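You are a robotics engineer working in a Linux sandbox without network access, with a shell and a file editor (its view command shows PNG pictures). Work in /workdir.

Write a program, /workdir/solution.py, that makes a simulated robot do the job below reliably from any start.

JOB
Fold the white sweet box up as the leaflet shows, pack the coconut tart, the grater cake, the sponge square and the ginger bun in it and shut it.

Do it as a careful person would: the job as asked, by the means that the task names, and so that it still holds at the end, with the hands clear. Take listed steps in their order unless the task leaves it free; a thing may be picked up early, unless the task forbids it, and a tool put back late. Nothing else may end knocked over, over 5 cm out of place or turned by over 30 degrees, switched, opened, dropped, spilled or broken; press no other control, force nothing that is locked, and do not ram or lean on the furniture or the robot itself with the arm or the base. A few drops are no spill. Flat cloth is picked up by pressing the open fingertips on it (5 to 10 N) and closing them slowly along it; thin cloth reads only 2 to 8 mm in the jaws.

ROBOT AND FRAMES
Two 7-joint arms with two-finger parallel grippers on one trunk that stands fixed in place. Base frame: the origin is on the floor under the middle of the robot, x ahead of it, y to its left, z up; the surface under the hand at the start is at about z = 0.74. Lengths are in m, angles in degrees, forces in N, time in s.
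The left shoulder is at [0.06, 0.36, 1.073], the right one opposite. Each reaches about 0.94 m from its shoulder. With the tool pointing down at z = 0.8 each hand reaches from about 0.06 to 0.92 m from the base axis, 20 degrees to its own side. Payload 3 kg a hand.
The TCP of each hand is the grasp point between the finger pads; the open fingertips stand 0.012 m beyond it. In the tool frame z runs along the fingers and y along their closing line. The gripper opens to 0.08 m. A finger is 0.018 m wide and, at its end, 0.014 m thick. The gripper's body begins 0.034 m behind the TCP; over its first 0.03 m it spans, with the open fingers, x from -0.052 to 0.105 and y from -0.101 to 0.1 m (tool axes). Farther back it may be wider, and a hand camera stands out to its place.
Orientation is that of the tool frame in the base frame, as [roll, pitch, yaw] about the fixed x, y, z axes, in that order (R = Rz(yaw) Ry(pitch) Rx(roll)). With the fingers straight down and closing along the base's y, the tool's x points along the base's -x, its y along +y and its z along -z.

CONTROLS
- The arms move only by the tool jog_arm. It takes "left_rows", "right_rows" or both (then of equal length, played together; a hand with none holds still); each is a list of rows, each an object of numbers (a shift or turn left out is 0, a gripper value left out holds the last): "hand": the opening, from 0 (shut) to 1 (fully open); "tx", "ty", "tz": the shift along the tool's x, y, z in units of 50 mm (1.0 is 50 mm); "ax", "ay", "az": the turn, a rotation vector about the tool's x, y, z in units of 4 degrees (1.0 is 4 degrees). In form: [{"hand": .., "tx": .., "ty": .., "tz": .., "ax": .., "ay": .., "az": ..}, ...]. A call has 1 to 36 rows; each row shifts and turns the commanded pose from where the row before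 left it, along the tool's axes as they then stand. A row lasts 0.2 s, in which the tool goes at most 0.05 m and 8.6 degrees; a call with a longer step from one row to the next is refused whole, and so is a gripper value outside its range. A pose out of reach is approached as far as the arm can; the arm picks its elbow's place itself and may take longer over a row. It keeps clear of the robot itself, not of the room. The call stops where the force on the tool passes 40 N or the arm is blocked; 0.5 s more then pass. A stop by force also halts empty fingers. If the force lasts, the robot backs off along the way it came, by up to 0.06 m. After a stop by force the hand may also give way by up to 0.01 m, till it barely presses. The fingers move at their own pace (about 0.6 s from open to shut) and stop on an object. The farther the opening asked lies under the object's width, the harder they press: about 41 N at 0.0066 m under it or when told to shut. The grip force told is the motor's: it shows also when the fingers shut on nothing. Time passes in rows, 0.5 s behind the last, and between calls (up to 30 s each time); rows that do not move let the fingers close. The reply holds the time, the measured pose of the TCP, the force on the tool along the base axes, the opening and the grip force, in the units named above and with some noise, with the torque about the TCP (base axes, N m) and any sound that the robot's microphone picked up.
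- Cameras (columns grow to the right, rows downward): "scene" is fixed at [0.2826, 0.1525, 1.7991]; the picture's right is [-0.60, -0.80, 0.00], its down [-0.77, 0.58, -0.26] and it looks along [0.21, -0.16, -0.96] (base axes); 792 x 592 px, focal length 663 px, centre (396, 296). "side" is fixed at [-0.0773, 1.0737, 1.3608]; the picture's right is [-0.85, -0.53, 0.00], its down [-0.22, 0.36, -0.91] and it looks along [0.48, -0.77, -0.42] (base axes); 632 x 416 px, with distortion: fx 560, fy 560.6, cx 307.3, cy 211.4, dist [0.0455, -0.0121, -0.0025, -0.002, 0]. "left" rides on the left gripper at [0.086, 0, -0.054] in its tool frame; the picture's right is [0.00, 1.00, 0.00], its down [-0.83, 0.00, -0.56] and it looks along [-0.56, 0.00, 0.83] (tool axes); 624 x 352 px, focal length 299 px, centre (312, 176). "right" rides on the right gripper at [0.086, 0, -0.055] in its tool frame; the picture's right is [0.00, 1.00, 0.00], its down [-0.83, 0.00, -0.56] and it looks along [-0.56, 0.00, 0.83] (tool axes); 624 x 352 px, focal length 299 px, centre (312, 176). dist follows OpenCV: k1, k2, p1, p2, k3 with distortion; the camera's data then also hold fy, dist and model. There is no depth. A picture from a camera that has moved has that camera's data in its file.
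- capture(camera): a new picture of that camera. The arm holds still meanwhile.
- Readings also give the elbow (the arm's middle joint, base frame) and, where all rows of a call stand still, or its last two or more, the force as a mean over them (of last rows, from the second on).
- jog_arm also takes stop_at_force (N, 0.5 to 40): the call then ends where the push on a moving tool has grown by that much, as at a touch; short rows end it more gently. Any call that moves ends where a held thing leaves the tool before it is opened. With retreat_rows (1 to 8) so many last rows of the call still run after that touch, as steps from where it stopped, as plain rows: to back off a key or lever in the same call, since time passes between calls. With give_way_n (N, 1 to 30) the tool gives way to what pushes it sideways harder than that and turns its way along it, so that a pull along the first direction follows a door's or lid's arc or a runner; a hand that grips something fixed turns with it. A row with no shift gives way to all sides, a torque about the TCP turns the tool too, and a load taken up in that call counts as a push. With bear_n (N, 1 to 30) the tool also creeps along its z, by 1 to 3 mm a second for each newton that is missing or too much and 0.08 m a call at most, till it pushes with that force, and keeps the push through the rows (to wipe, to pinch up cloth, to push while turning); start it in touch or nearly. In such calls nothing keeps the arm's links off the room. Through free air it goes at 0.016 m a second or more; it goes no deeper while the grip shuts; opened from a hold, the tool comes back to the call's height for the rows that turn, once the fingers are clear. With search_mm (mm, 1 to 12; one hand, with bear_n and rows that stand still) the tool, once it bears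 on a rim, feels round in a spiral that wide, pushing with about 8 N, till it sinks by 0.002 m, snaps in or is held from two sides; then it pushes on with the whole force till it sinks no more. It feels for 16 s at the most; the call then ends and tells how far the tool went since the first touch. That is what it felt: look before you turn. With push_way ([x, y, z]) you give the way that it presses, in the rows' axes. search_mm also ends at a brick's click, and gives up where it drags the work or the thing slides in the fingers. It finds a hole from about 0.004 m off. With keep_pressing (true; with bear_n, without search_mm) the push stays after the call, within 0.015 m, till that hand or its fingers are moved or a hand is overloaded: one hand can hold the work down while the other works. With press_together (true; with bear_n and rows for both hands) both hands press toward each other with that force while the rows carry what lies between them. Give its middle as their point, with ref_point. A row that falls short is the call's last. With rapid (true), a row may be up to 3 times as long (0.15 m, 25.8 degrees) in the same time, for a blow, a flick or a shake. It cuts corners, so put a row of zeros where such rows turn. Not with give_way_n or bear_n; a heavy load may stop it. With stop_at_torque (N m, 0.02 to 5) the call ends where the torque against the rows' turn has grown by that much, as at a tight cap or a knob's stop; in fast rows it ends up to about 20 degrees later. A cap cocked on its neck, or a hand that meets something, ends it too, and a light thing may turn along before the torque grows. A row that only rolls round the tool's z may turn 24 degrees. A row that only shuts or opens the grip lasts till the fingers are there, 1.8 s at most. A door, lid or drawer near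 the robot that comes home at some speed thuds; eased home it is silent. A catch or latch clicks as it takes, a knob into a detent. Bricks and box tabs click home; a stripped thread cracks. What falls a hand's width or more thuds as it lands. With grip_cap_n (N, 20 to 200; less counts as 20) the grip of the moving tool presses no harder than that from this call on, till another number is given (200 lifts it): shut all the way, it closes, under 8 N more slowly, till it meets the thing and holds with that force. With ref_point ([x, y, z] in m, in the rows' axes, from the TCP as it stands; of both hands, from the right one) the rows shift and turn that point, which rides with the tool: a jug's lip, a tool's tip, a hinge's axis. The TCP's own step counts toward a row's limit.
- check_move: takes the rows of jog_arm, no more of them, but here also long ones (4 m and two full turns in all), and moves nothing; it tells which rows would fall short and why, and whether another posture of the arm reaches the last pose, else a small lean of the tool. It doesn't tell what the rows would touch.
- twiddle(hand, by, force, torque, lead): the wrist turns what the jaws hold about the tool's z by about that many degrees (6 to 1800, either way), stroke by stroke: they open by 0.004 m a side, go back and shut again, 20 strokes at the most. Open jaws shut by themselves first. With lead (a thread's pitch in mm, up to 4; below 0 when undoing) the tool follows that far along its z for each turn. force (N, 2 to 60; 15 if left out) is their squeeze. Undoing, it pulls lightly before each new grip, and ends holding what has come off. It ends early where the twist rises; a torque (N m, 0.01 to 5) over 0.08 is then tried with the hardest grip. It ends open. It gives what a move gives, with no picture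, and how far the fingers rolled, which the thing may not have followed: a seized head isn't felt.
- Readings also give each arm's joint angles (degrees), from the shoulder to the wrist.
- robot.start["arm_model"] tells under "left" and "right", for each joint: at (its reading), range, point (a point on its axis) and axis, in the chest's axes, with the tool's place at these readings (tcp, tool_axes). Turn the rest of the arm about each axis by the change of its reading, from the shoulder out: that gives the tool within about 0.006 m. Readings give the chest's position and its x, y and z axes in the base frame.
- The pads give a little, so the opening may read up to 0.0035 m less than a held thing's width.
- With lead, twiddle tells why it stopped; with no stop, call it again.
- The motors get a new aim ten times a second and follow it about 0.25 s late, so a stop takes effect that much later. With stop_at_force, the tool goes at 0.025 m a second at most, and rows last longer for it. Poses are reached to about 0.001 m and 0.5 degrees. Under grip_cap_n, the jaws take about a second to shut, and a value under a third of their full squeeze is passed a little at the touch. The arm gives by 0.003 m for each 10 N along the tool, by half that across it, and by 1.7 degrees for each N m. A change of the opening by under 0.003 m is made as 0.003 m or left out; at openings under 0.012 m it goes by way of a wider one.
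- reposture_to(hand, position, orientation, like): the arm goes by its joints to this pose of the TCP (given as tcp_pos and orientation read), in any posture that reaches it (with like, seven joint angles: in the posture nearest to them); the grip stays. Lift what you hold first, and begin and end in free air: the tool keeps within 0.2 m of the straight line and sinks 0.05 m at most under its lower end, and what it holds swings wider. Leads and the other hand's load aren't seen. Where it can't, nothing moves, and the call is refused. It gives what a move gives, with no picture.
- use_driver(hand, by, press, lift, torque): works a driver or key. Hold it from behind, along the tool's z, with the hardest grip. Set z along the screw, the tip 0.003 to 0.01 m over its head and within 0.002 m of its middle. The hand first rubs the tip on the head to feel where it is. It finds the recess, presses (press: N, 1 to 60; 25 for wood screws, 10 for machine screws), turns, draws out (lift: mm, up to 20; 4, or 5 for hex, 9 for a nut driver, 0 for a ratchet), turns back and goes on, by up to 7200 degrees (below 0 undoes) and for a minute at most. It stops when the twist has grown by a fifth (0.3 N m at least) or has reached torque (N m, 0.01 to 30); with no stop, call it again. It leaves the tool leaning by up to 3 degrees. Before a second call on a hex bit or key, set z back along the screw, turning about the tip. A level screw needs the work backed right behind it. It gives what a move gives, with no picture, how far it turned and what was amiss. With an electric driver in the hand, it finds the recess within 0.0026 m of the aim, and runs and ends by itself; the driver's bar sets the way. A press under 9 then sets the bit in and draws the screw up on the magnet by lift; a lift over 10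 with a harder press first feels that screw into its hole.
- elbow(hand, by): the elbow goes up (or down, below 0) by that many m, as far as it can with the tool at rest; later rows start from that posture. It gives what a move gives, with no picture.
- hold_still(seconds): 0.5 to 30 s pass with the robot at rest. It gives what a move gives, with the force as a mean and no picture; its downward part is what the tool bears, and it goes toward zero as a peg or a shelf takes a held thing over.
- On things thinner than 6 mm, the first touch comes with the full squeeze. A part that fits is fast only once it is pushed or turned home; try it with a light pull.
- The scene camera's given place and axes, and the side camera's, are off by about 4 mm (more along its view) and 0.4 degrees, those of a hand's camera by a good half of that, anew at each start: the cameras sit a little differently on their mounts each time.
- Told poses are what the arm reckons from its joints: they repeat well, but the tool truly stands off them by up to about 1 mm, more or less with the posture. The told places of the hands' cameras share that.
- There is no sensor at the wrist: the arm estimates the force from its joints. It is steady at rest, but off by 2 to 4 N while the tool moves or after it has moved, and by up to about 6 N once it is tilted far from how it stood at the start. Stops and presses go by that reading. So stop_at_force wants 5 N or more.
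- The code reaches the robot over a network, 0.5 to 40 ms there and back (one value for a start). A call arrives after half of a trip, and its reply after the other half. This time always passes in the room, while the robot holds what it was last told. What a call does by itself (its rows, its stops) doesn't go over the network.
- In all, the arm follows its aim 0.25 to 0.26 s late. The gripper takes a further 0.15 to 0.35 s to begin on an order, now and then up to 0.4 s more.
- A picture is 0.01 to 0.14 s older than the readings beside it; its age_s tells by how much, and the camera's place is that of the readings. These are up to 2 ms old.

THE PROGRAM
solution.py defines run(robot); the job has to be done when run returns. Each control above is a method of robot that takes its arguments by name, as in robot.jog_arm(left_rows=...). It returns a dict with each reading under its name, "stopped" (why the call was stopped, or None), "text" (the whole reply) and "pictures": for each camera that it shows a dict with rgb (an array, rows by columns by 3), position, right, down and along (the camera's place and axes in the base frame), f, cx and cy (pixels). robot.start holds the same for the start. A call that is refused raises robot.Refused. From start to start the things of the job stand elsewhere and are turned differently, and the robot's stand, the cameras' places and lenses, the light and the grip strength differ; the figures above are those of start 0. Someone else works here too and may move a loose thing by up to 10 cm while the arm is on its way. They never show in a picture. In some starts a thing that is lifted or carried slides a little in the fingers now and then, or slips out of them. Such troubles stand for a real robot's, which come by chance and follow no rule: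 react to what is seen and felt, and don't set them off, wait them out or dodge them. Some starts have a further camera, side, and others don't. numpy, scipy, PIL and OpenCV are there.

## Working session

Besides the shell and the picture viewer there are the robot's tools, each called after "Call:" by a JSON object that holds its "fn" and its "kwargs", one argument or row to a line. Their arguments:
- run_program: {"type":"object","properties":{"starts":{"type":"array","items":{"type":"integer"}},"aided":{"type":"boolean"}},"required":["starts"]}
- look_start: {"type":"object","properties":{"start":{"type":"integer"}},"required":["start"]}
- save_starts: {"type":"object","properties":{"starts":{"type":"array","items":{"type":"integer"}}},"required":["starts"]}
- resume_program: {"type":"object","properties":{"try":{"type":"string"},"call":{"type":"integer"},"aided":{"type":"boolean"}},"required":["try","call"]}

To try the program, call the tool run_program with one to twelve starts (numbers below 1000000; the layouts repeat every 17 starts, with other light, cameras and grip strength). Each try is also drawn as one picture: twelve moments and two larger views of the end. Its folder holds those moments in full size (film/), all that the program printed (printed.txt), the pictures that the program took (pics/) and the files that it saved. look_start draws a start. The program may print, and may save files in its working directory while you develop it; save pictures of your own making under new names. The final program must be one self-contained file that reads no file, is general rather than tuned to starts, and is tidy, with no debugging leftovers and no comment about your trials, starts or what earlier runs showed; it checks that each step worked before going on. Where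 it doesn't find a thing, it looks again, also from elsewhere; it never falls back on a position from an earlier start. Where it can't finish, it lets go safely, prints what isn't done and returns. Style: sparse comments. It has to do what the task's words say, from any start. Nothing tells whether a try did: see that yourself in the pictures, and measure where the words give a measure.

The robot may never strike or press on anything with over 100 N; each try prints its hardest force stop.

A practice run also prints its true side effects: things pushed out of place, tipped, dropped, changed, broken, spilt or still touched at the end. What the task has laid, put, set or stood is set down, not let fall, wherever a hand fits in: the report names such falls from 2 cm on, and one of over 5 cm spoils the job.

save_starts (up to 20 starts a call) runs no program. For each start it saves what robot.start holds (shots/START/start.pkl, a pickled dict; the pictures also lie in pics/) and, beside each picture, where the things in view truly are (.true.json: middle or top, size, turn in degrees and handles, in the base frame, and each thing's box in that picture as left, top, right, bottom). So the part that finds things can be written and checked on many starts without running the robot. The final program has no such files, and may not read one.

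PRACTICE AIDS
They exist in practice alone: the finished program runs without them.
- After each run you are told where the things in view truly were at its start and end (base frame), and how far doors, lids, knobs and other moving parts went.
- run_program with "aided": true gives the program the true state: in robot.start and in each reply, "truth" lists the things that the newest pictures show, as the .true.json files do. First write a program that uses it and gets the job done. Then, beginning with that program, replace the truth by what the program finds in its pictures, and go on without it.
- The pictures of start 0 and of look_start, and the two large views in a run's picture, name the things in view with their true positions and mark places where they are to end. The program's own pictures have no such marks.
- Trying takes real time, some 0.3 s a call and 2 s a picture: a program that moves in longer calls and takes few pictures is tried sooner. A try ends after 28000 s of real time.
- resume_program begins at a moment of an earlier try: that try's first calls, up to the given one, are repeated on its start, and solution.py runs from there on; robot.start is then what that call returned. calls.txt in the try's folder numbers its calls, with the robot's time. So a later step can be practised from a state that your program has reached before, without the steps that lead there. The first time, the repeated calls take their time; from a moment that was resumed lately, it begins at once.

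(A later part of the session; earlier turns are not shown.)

```bash
cd /workdir; f(){ echo "## $1"; cut -c1-${2:-170} runs/$1_start3/log.txt | sed -E 's/ F\[[^]]*\]//g; s/  +/ /g'; }; grep -n "def pad_lift" -A14 runs/037_start3/solution.py | cut -c5-; f 037 230 | head -34; f 050 210| head -14; f 051 260; f 052 260; f 053 260 | head -4
```

```text
    def pad_lift(self, hand, crease, rest, top):
        below = crease.length * sind(rest) + 1
        self.go(hand, moved(crease.pad(0, -4), dz=5), width=60)
        self.go(hand, crease.pad(0, -4, 1), step=2)
        self.go(hand, crease.pad(rest, 7, below), step=3)
        self.st('squeeze', *HANDS)
        for part in np.array_split(span(rest, top, 4), 2):
            self.go(hand, *[crease.pad(a, np.interp(a, (25, 45), (7, 5)), below) for a in part], step=5)
            self.st('lift', *HANDS)
        self.wait(2)
        self.st('held', *HANDS)
        self.go(hand, crease.pad(top, 1, below), crease.pad(top * 0.7, 0, below), crease.pad(top * 0.4, -6, below - 2), step=6)
        self.shift(hand, dz=10)
        self.st('rel')

## 037
1 plan right (-45, -45, 225, 25, 180) room 41/30 [ 71. 35. -16. 120. 3. 3. 19.]
4 hold r[-48.3 -48. 17.6] e[0.3 0.6 8.9] w70.0/0 box[0.8 0.1 1. ] -7 t0
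4 plan left 0 room 49/30 [ 28. 27. -13. 121. 11. 36. -91.]
8 squeeze l[97.7 27.2 14.4] e[4.1 2.2 1.8] w61.4/6 r[-50. -47.4 17.5] e[-1.4 1.2 8.8] w70.0/0 box[-1.3 0.8 1. ] -7 t0
9 lift l[90.3 25.3 31.4] e[-0.1 0.3 -0. ] w60.1/0 r[-50.4 -47.3 17.5] e[-1.8 1.3 8.8] w70.0/0 RS=3 box[-2.4 1.7 1. ] -6 t0
10 lift l[84.3 24.8 46. ] e[ 0.4 -0.2 1. ] w60.1/0 r[-50.3 -47.2 17.5] e[-1.7 1.4 8.8] w70.0/0 RS=3 box[-2.4 1.7 1. ] -7 t0
11 held l[84.2 24.9 45.7] e[ 0.3 -0.1 0.7] w60.1/0 r[-50.2 -47.2 17.5] e[-1.6 1.4 8.8] w70.0/1 RS=3 box[-1.4 1.8 1. ] -7 t0
13 rel RS=3 box[-1.4 1.8 1. ] -7 t0
16 squeeze l[97.3 25.9 14.8] e[3.6 0.9 2.2] w61.1/5 r[-50.1 -47. 17.5] e[-1.6 1.6 8.8] w70.0/1 RS=4 box[-1.4 1.8 1. ] -7 t0
17 lift l[93.3 27.1 29.6] e[2.8 2.1 1.1] w61.1/5 r[-50.4 -46.7 17.5] e[-1.8 1.9 8.8] w70.0/0 RS=22 box[-2.6 2.7 1. ] -6 t0
18 lift l[86.1 26.9 43.5] e[2.2 1.9 1.1] w60.7/3 r[-50.5 -46.7 17.5] e[-1.9 1.9 8.8] w70.0/0 RS=40 box[-2.6 2.7 1. ] -6 t0
19 held l[86. 26.7 43.5] e[2.1 1.7 1.1] w60.7/3 r[-50.5 -46.7 17.5] e[-1.9 1.9 8.8] w70.0/0 RS=41 box[-2.6 2.7 1. ] -6 t0
21 rel RS=19 box[-2.4 1.7 1. ] -6 t0
27 shut l[120. 20.3 25.4] e[0.1 0.3 5. ] w11.9/44 RS=25 box[-1. -0.1 1. ] -6 t0
28 flip l[97.7 20.8 50.7] e[-0.1 0.8 0.7] w2.3/44 RS=67 box[-2. -0.2 2. ] -6 t1
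29 swing90 l[81.5 20.2 54.8] e[-0. 0.2 1.1] w2.0/44 RS=86 box[-2. -0.2 3. ] -6 t1
34 tilt l[ 33.1 19.8 170.7] e[ 1.4 -0.2 0.4] w2.0/44 r[-108.6 -47.8 19.3] e[-1. 0.8 9.6] w0.0/34 RS=48 RB=3 BW=4 LS=40 box[-23.2 0.6 63. ] -7 t44
39 down l[81.4 20. 54.2] e[-0.1 -0. 1.2] w2.0/44 RS=88 LS=19 box[-1. -0.1 3. ] -6 t1
42 swing126 l[52.4 20.1 45. ] e[0.4 0.1 0.9] w2.0/44 RS=124 LS=19 box[ 0.1 -1. 2. ] -5 t0
44 swing75 l[95. 20.1 52.6] e[0.5 0.1 0.6] w2.0/44 RS=74 LS=19 box[0. 0. 2.] -6 t0
46 rel RS=71 LS=19 box[0. 0. 2.] -6 t0
46 plan right 180 room 31/99 [ 19. 56. 56. 101. -77. 63. -155.]
47 repost left 84.9 [-40.3 -4.9 5.1 124.9 0.6 55.1 -35.6] [-35. -5. 0. 125. 0. 55. -35.]
52 shut r[-119.8 -0.1 25.6] e[ 0.1 -0.1 5.2] w12.2/44 RS=70 LS=26 box[1. 0.1 1. ] -6 t0
53 flip r[-98.1 -0. 50. ] e[-0.3 -0. -0.1] w2.3/44 RS=70 LS=68 box[2. 0.2 2. ] -6 t1
54 swing126 r[-52.3 0.3 44.6] e[-0.4 0.3 0.4] w2.0/44 RS=70 LS=124 box[1. 0.1 2. ] -6 t0
56 swing75 r[-94.5 -0.4 52. ] e[ 0. -0.4 -0.1] w2.0/44 RS=70 LS=74 box[1. 0.1 2. ] -6 t0
58 rel RS=70 LS=71 box[ 1.1 -0.9 2. ] -6 t0
58 plan right 0 room 75/99 [ 16. 53. 54. 95. -50. 58. 3.]
61 on r[-98. 0.6 59.4] e[-0.4 0.6 2.7] w0.0/34 RS=70 LS=69 box[-0.1 1. 1. ] -6 t0
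62 100 r[-73.4 -0.3 59. ] e[-0.3 -0.3 0.5] w0.0/34 RS=70 LS=65 box[10.7 3.2 2. ] -5 t0
64 top r[-40.2 0.3 37.7] e[0.2 0.3 0.2] w0.0/34 RS=70 LS=65 box[10.7 3.2 2. ] -5 t0
66 rel r[-81. 0.3 122.3] e[0.5 0.3 0.3] w0.0/34 RS=70 LS=65 box[10.7 3.2 2. ] -5 t0
## 050
4 plan left (0, 126, 90, 18, 180) room 47/47 [-71. 32. 63. 144. -24. 28. -85.]
6 repost left 240.3 [ 20. 1.3 -22.9 143.8 4.1 43.5 -101. ] [ 7.6 1.2 -10.6 143.6 3.9 43.9 -100.7]
11 hold l[ 0. 129.9 16.8] e[0. 0.2 6.6] w70.0/0 RB=82 LB=82 LF=61 LS=83 RF?=60 RS=84 box[0. 0. 2.] -6 t0
11 plan right 0 room 49/47 [ 33. 28. 11. 121. -6. 29. -126.]
16 stroke60 r[ 1.6 -130.8 60. ] e[ 1.6 -2.1 2. ] w61.1/3 RB=82 LB=82 LF=60 WT=45 LS?=83 IW=16 RF=60 RS?=84 box[0.7 3.1 1. ] -6 t0
17 rel RB=82 LB=82 LF=60 WT=21 LS?=83 IW=3 RF=60 RS?=84 box[0.7 3.1 2. ] -6 t0
21 shut r[ -0.2 -176.4 30.8] e[-0.2 1.2 5.6] w8.9/44 RB=82 LB=82 LF=60 WT=20 LS?=83 IW=11 RF=60 RS?=84 box[0.7 3.1 2. ] -6 t0
22 flip r[ 0.1 -156.8 52.8] e[ 0.1 -1.3 0.7] w2.0/43 RB=82 LB=82 LF=60 WT=48 LS?=83 IW=18 RF=60 RS?=84 box[1.8 2.2 1. ] -6 t0
23 carry r[ 0.5 -144.1 71.3] e[ 0.5 -0.7 0. ] w2.0/44 RB=82 LB=82 LF=60 FW=13 WT=49 LS?=83 IW=15 RF=60 RS?=84 box[1.8 2.2 3. ] -6 t1
24 carry r[ 0.6 -127. 86.5] e[ 0.6 -1.5 -0.3] w2.0/44 BW=2 RB=82 LB=82 LF=63 FW=28 WT=50 LS?=83 IW=12 RF=63 RS?=84 box[1.8 2.2 4. ] -6 t2
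25 carry r[ 0.6 -103.2 97.1] e[0.6 0. 0.1] w2.0/44 RB=82 LB=82 LF=74 FW=54 WT=39 LS?=83 IW=8 RF=74 RS?=84 box[1.8 2.2 2. ] -6 t0
26 carry r[ 0.5 -79.3 100.8] e[ 0.5 -0.9 0.1] w2.0/44 RB=82 LB=82 LF=83 FW=72 WT=32 LS?=83 IW=6 RF=82 RS?=84 box[1.8 2.2 2. ] -6 t0
30 rel r[ 0.5 -131.4 119.4] e[ 0.5 0.3 -0.7] w30.0/0 RB=82 LB=82 LF=63 FW=38 WT=26 LS?=83 IW=6 RF=63 RS?=84 box[0.8 2.1 2. ] -6 t0
## 051
2 behind r[ -0.7 -196.8 85.3] e[-0.7 0.4 0.5] w52.1/0 IW=6 LB=82 RB=82 WT=26 FW=38 RF=63 LF=63 box[0. 0. 2.] -6 t0
3 roll(38, 32, 45) r[ 0.2 -183.5 85.6] e[ 0.2 -0.3 0.8] w51.8/0 IW=6 LB=82 RB=82 WT=29 FW=38 RF=63 LF=63 box[0. 0. 2.] -6 t0
4 roll(50, 60, 45) r[ -0.2 -145.5 95.2] e[-0.2 -0. 1. ] w51.8/0 IW=8 LB=82 RB=82 WT=37 FW=58 RF=76 LF=76 box[0. 0. 1.] -6 t0
5 roll(62, 80, 45) r[ 0.1 -115.8 89.2] e[0.1 0.2 2.5] w51.8/0 IW=14 LB=82 RB=82 WT=52 FW=70 RF=82 LF=82 box[0. 0. 1.] -6 t0
6 roll(74, 95, 44) r[ -0. -95.7 77.3] e[-0. 1.9 5.4] w52.1/0 IW=18 LB=82 RB=82 WT=60 FW=83 RF=103 LF=102 box[0. 0. 1.] -6 t0
7 roll(82, 108, 30) r[ 0. -85.9 67.3] e[0. 3.6 7.1] w52.1/1 IW=20 LB=82 RB=82 WT=66 FW=91 RF=115 LF=114 RS=84 box[0. 0. 1.] -6 t0
8 roll(86, 130, 30) r[ -0. -88.2 54.5] e[-0. 1.4 4.6] w52.1/0 IW=18 LB=82 RB=82 WT=97 FW=89 RF=90 LF=90 RS=90 box[0. 0. 1.] -6 t0
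9 roll(88, 155, 29) r[ -0.3 -93.3 47.6] e[-0.3 3.2 4.7] w52.5/3 IW=40 LB=82 RB=82 WT=98 FW=89 RF=90 LF=90 RS=90 box[0. 0. 2.] -6 t0
12 jog_arm TEXT [] STOP stopped in row 3 (left hand): the force on the tool passed its limit at 40 N (the readings are from after the stop); the commanded pose is now the measured one
TROUBLE stopped in row 3 (left hand): the force on the tool passed its limit at 40 N (the readings are from after the stop); the commanded pose is now the measured one
12 halt l[ 1. 129.6 17. ] e[ 0.7 -0.5 6.8] w70.0/0 r[ -1.8 -87. 48.4] e[0. 0. 0.] w13.5/44 IW=75 LB=82 RB=82 WT=88 FW=89 RF=90 LF?=90 RS=90 LS=90 box[-0.5 -5.1 2. ] -6 t0
## 052
1 w40 r[ -0.4 -87.8 42.7] e[-0.4 -0.8 -0.3] w40.6/1 WT=97 FW=88 IW=52 RF=90 LF=90 LB=82 RB=82 RS?=90 LS=90 box[ 0.1 -1. 1. ] -7 t0
2 w30 r[ -1.1 -82.9 40.8] e[-1.1 -0.9 -2.2] w30.0/2 WT=97 FW=88 IW=55 RF=90 LF=90 LB=82 RB=82 RS?=90 LS=90 box[ 0.1 -1. 1. ] -7 t0
3 w22 r[ -1.1 -81.4 40.1] e[-1.1 -1.4 -2.9] w22.4/1 WT=97 FW=89 IW=58 RF=90 LF=90 LB=82 RB=82 RS?=90 LS=90 box[ 0.1 -1. 2. ] -7 t0
5 free r[ -0.7 -83.1 39.8] e[-0.7 -3.1 -3.2] w22.4/2 WT=97 FW=89 IW=55 RF=90 LF=90 LB=82 RB=82 RS=90 LS=90 box[ 0.6 -5. 1. ] -6 t0
6 deep r[ 0.5 -83.5 27.7] e[ 0.5 -2.5 1.7] w23.1/5 WT=97 FW=89 IW=62 RF=90 LF=90 LB=82 RB=82 RS=90 LS=90 box[-0.3 -6.1 1. ] -6 t0
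7 pinch r[ 0.1 -85.6 26.6] e[ 0.1 -2.1 0.6] w8.9/44 WT=77 FW=90 IW=104 RF=90 LF=90 LB=82 RB=82 RS=89 LS=89 box[-0.8 -2.1 2. ] -6 t0
8 pinch r[ 0.1 -85.7 26.6] e[ 0.1 -2.2 0.6] w8.9/44 WT=77 FW=90 IW=103 RF=90 LF=90 LB=82 RB=81 RS=89 LS=89 box[-0.8 -2.1 1. ] -6 t0
10 open WT=78 FW=90 IW=101 RF=90 LF=90 LB=82 RB=81 RS=89 LS=89 box[-0.7 -3.1 1. ] -6 t0
11 rel WT=78 FW=90 IW=101 RF=90 LF=90 LB=82 RB=81 RS=89 LS=89 box[-0.7 -3.1 1. ] -6 t0
## 053
2 jog_arm TEXT ['heard: click, click'] STOP None
3 top r[ -0.2 -82. 64.7] e[-0.2 1.5 5.7] w0.0/34 WT=81 IW=98 FW=90 LB=82 RB=81 RS=89 LS=89 box[0. 0. 1.] -6 t0
```

```bash
cd /workdir; grep -il "drag\|slide" dev/*.py dev/old/* runs/0[0-3]*/log.txt runs/0[0-3]*/printed.txt 2>/dev/null | head -20; ls dev/old | tr '\n' ' '; for r in 001 002 003 004 005 006; do grep -ih "drag\|slid" runs/${r}_*/printed.txt runs/${r}_*/log.txt 2>/dev/null | cut -c1-220 | head -8; done
```

```text
runs/013_start3/log.txt
runs/014_start3/log.txt
runs/034_start3/log.txt
lib0.py t1.py t10.py t11.py t12.py t13.py t14.py t15.py t16.py t17.py t18.py t19.py t2.py t3.py t4.py t5.py t6.py t7.py t8.py t9.py 
```

```bash
cd /workdir; grep -i "drag\|slid" runs/013_start3/log.txt runs/014_start3/log.txt runs/034_start3/log.txt | cut -c1-260 | head; grep -n -i -B3 -A3 "drag" runs/013_start3/solution.py runs/014_start3/solution.py | tail -30 | cut -c1-240
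```

```text
runs/013_start3/log.txt:4  drag l[ 44. 399.  12.] e[ 4. -1.  5.] r[ 0.1 -0.4  0.1] F[9.7 0.5 8.3] w0.0/31  box[-0.2 -0.   1. ] -7.0 t0
runs/014_start3/log.txt:4  drag l[-17.3  -0.8  14.8] e[ 2.7 -0.8  3.8] r[-0.2 -0.  -0. ] F[5.5 1.8 9.8] w79.9/0  box[-11.1  -1.4   1. ] -8.0 t0
runs/034_start3/log.txt:4 drag -30u l[-28.3  40.   14.9] e[1.7 0.  2.9] F[4.3 0.6 7.8] w79.9/0  box[-17.3  -0.2   1. ] -7 t0
runs/013_start3/solution.py-99-    # tip on table
runs/013_start3/solution.py-100-    b.go(left=(V(60,400,60),DOWN),lw=0); b.go(left=(V(60,400,18),DOWN)); b.st('free','left')
runs/013_start3/solution.py-101-    b.go(left=(V(60,400,7),DOWN),step=2); b.st('table','left')
runs/013_start3/solution.py:102:    for d in ((-20,0,0),(20,0,0)): b.shift('left',V(*d),step=4); b.st(' drag','left')
runs/013_start3/solution.py-103-    b.go(left=(V(60,400,80),DOWN)); b.go(left=(V(0,0,80),H),lw=80); b.go(left=(V(0,0,20),H)); b.st('free','left')
runs/013_start3/solution.py-104-    b.go(left=(V(0,0,9),H),step=2); b.st('card','left')
runs/013_start3/solution.py:105:    for d in ((-20,0,0),(20,0,0)): b.shift('left',V(*d),step=4); b.st(' drag','left')
runs/013_start3/solution.py-106-    for a in (10,0): b.go(left=(V(0,0,9),Rz(a)@H),turn=2); b.st(' spin','left'); log(b.Z.T@b.last['left_ft_torque']*1000)
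runs/013_start3/solution.py-107-    b.go(left=(V(145,100,200),DOWN)); b.frame()
runs/013_start3/solution.py-108-    RR=Rz(45)@Ry(-25)@DOWN
--
runs/014_start3/solution.py-98-    H=Rz(-90)@DOWN
runs/014_start3/solution.py-99-    b.go(left=(V(0,0,80),H),lw=80); b.go(left=(V(0,0,20),H)); b.st('free','left')
runs/014_start3/solution.py-100-    b.go(left=(V(0,0,11),H),step=2); b.st('card','left')
runs/014_start3/solution.py:101:    for d in ((-20,0,0),(20,0,0)): b.shift('left',V(*d),step=4); b.st(' drag','left')
runs/014_start3/solution.py-102-    for a in (10,0): b.go(left=(V(0,0,11),Rz(a)@H),turn=2); b.st(' spin','left'); log(b.Z.T@b.last['left_ft_torque']*1000)
runs/014_start3/solution.py-103-    b.go(left=(V(145,100,200),DOWN)); b.frame()
runs/014_start3/solution.py-104-    RR=Rz(45)@Ry(-25)@DOWN
```

```bash
cd /workdir; f(){ echo "## $1"; cut -c1-${2:-170} runs/$1_start3/log.txt | sed -E 's/ F\[[^]]*\]//g; s/  +/ /g; s/ (RS|LS|RF|LF|FW|WT|IW|RB|LB)\??=[0-9]+//g'; }; f 070 330; f 074 330 | tail -22;  f 049 250 | head -22
```

```text
## 070
2 repost left 318.6 [-42.9 -5. 7.6 124.9 1.1 55.2 -35.6] [-35. -5. 0. 125. 0. 55. -35.]
2 plan right (20, 0) room 59/99 [ 50. 33. -0. 111. -35. 29. -94.]
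8 moved r[ 1.3 -83.2 39.5] e[1.1 0.3 1. ] w9.2/44 box[1.3 0.4 2. ] -6 t0
8 plan left 0 room 51/99 [-17. 19. -1. 123. 0. 38. -24.]
14 half l[ 0.4 319. 38.7] e[0.4 4.3 0.4] w28.7/4 LID=-7 FL=7 box[ 1. -5.6 18. ] -6 t11
16 down l[ 0.4 312.5 41. ] e[0.4 1.9 2.7] w2.0/44 r[ 1.6 -84.3 39.5] e[ 1.4 -0.8 -0. ] w9.2/44 FL=69 box[ 1.6 -1.5 1. ] -6 t0
17 swing122 l[ 0.5 277.2 37.4] e[ 0.5 -1.2 2.5] w2.0/44 FL=122 box[0.2 1.3 2. ] -6 t0
18 pressed l[ 0.4 276.7 37. ] e[ 0.4 -1.7 6.1] w2.0/44 FL=123 box[0.2 1.3 2. ] -6 t0
19 w8 l[ 0.2 276.8 29. ] e[0.2 1.3 0.9] w8.3/2 FL=124 box[ 0.5 -0.7 2. ] -6 t0
20 142 l[ -0.3 269.7 25.1] e[-0.3 2.5 0.5] w9.6/8 FL=143 box[ 0.6 -1.6 2. ] -6 t0
22 flat l[ 0.5 262.6 18.8] e[0.5 0.4 0.8] w15.8/0 FL=172 box[0.3 0.3 2. ] -6 t0
24 rel l[ -0.3 271.3 124.9] e[-0.3 0.8 -0.2] w15.5/0 FL=100 box[1.3 0.4 2. ] -6 t0
24 plan left 0 room 43/99 [ -10. 30. 5. 105. -3. 45. -100.]
30 half l[ 94.6 236.7 39.9] e[0.6 1.7 0.7] w28.7/5 LID=-6 FL=100 RW=10 box[-2.3 -3. 18. ] -5 t11
32 down l[ 89.8 237.7 39.6] e[-0.2 2.7 0.4] w2.3/45 r[ 1.6 -84.8 39.7] e[ 1.5 -1.3 0.2] w9.2/44 LID=-6 FL=100 RW=69 box[ 1.6 -1.5 3. ] -6 t1
33 swing122 l[ 56.9 237.8 36.3] e[0. 2.8 0.6] w2.3/44 LID=-5 FL=100 RW=122 box[ 0.5 -0.7 3. ] -6 t1
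35 swing75 l[ 86.5 237.7 40.7] e[-0.4 2.7 0.5] w2.3/44 LID=-4 FL=100 RW=75 box[ 0.5 -0.7 3. ] -6 t1
37 rel FL=100 RW=69 box[0.3 0.3 2. ] -6 t0
37 plan left 0 room 52/99 [-18. 0. 6. 151. -0. 29. 72.]
38 repost left 379.4 [-11.5 0.4 -0.5 151. 0.4 28.6 71.5] [-17.8 0.4 6. 151. -0.1 28.6 72.2]
43 half l[-94.3 236.1 39.8] e[-0.3 1.1 0.6] w29.0/3 LID=-5 FL=100 RW?=69 LW=8 box[ 3.7 -3.3 18. ] -7 t11
45 down l[-89.4 237.4 40.4] e[0.6 2.4 1.2] w2.3/44 r[ 1.1 -84.6 39.6] e[ 0.9 -1.1 0.1] w9.2/44 LID=-5 FL=100 RW?=69 LW=68 box[ 1.6 -1.5 3. ] -6 t1
46 swing122 l[-57.1 236.9 36. ] e[-0.3 1.9 0.3] w2.3/44 FL=100 RW?=69 LW=121 box[ 0.5 -0.7 2. ] -6 t0
48 swing75 l[-87. 236.9 40.8] e[-0.2 1.9 0.6] w2.0/44 FL=100 RW?=69 LW=75 box[ 1.4 -0.6 2. ] -6 t0
50 rel FL=100 RW?=69 LW=69 box[1.3 0.4 2. ] -6 t0
TROUBLE no posture reaches the work
51 halt l[-86.3 235.6 130.9] e[0.6 0.6 0.7] w30.0/0 r[ 0.9 -82.7 39.7] e[0.7 0.8 0.2] w9.2/44 FL=100 RW?=69 LW=69 box[1.3 0.4 2. ] -6 t0
2 plan right 0 room 73/99 [ 41. 34. 2. 108. 65. 23. -99.]
6 hold r[ 0.7 -94.1 61.4] e[0.7 0.8 4.6] w40.3/1 LW=69 FL=100 box[ 0.1 -0.5 1. ] -6 t0
6 plan left -90 room 44/99 [ -50. 41. 57. 122. -50. 47. -154.]
7 repost left 411.9 [-22.3 7.4 24.7 138.5 2.3 40.8 -61.2] [-27.8 7.8 30.1 138.5 1.3 40.8 -60.3]
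13 top l[62.1 39.3 42. ] e[-1.6 1.2 -0.3] w2.3/44 LW?=69 FL?=100 RW=69 box[ 2. -0.3 1. ] -5 t0
16 rel LW?=69 FL?=100 RW=69 box[-0.1 0.5 1. ] -5 t0
16 plan left 90 room 53/99 [-41. 21. 45. 139. -31. 29. 31.]
22 top l[-61.8 40. 42.7] e[1.9 1.9 0.4] w2.3/44 LW=69 FL?=100 RW?=69 box[-0.4 3.5 2. ] -6 t0
25 rel LW=69 FL?=100 RW?=69 box[-0.4 3.5 1. ] -6 t0
33 plan left 0 room 98/99 [-35. 34. 7. 102. 39. 84. 37.]
37 under l[ -0.1 250.9 140.6] e[-0.1 0.1 -0.3] w0.0/32 LW=69 FL=100 LID=-2 BW=-3 RW=69 box[ 0.2 -11.5 75. ] -6 t30
38 touch l[ 0.2 221.7 227.6] e[0.2 0.1 0.1] w0.0/33 LW=69 FL=100 LID=4 BW=4 RW=69 box[ -0.6 -12.6 76. ] -6 t30
40 on l[ 0.1 241. 128.8] e[ 0.1 -0.1 0. ] w0.0/33 LW=69 FL=100 LID=12 BW?=4 RW=69 box[-0.1 0.5 4. ] -6 t2
42 raised l[ 0. 137.7 201.5] e[ 0. -0.5 0.3] w0.0/33 r[ 0.4 -83.3 39.5] e[0.6 0.4 1.1] w9.2/44 LW=69 FL=100 LID=12 BW?=4 RW=69 box[-0.1 0.5 3. ] -6 t1
45 plan right 0 room 73/99 [ 38. 34. 6. 108. 62. 22. -98.]
49 hold r[ 0.1 -94.7 57.8] e[0.1 0.1 1. ] w40.6/0 LW=69 FL?=100 BW=22 RW?=69 box[ 4.8 30.2 1. ] -45 t0
50 100 l[ 0.2 88.1 205.4] e[ 0.2 -0.5 0.5] w0.0/33 r[ 0.2 -94.8 56.9] e[0.2 0.1 0.1] w40.6/0 LW=69 FL?=100 BW=22 RW?=69 box[ 3.8 30.1 1. ] -45 t0
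52 110 l[ -0.1 58.6 199.7] e[-0.1 -1.1 0.8] w0.0/32 r[ 0.2 -94.8 56.8] e[ 0.2 0.1 -0. ] w40.6/0 LW=69 FL?=100 BW=22 RW?=69 box[ 3.7 31.1 1. ] -45 t0
54 120 l[ -0.2 31.6 188.1] e[-0.2 -0.9 -0.3] w0.0/33 r[ 0.2 -94.8 56.9] e[0.2 0.1 0.1] w40.6/0 LW?=69 FL?=100 LID=-2 BW=22 RW?=69 box[ 3.7 31.1 1. ] -45 t0
56 130 l[ -0.2 7. 173.1] e[-0.2 -0.8 -0.6] w0.0/33 r[ 0.3 -94.8 56.8] e[ 0.3 0.1 -0. ] w40.6/0 LW?=69 FL?=100 LID?=-2 BW=22 RW=69 box[ 3.7 31.1 1. ] -45 t0
58 140 l[ -0.2 -14.3 155.9] e[-0.2 -0.5 0.5] w0.0/33 r[ 0.3 -94.9 56.8] e[ 0.3 -0. -0. ] w40.6/0 LW?=69 FL?=100 LID?=-2 BW=22 RW=69 box[ 3.7 31.1 1. ] -45 t0
60 150 l[ -0. -28.7 135.4] e[-0. -0.2 0.9] w0.0/33 r[ 0.2 -94.8 56.8] e[ 0.2 0.1 -0. ] w40.6/0 LW?=69 FL?=100 LID?=-2 BW=22 RW=69 box[ 3.7 31.1 1. ] -45 t0
## 049
1 repost left 110.0 [-40.2 -5. 5. 124.9 0.7 55.1 -35.5] [-35. -5. 0. 125. 0. 55. -35.]
1 plan right (0, -174, -90, 5, 180) room 51/39 [ 20. 28. 22. 124. -14. 27. -32.]
5 hold r[ 0.6 -175.1 15.6] e[ 0.6 -0. 6.9] w70.0/0 box[0. 0. 2.] -6 t0
5 plan left -90 room 39/39 [-21. 31. 36. 119. -29. 39. -61.]
10 held l[61.5 10.2 35.7] e[1.3 0.2 5.6] w0.0/34 RB=-22 RF=-22 box[0. 0. 1.] -6 t0
12 rel RB=-7 RF=-7 box[0. 0. 2.] -6 t0
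16 held l[-60.1 10.9 34.3] e[0.1 0.9 4.2] w0.0/34 LB=-28 LF=-27 RB=-7 RF=-7 box[2. 0.2 1. ] -7 t0
18 rel LB=-10 LF=-10 RB=-7 RF=-7 box[2. 0.2 2. ] -6 t0
18 plan left 90 room 44/99 [ -1. 24. 4. 123. -3. 41. -90.]
28 rel LB=-10 LF=-10 RF=-7 box[0.9 1.1 2. ] -6 t0
28 plan left 90 room 42/99 [101. 25. -82. 161. 72. 24. 36.]
29 repost left 164.5 [ 76.1 -7.6 -70.2 148.7 -7.2 40.7 48.7] [ 81. -10. -75.4 148.6 -11. 41.2 51.6]
40 rel LF=-10 RF=-7 box[-0.1 1. 2. ] -6 t0
43 plan left (0, 126, 90, 18, 180) room 47/47 [ 54. 22. -53. 140. 58. 43. -142.]
44 repost left 191.5 [ 50.7 20.6 -49.3 140.7 56.2 41.4 -141. ] [ 53.9 22.2 -52.6 140.4 57.8 43.2 -142.1]
46 hold l[ 0. 129.4 16.8] e[ 0. -0.3 6.6] w70.0/0 LF?=-10 RF?=-7 box[0. 0. 1.] -6 t0
46 plan right -90 room 52/99 [ 31. 42. 9. 92. -1. 52. -45.]
56 rel LF?=-10 box[1. 0.1 2. ] -6 t0
56 plan right 90 room 45/99 [ 57. 23. -3. 127. -11. 27. -19.]
66 rel box[-0.1 1. 2. ] -6 t0
TROUBLE no posture reaches the work
```

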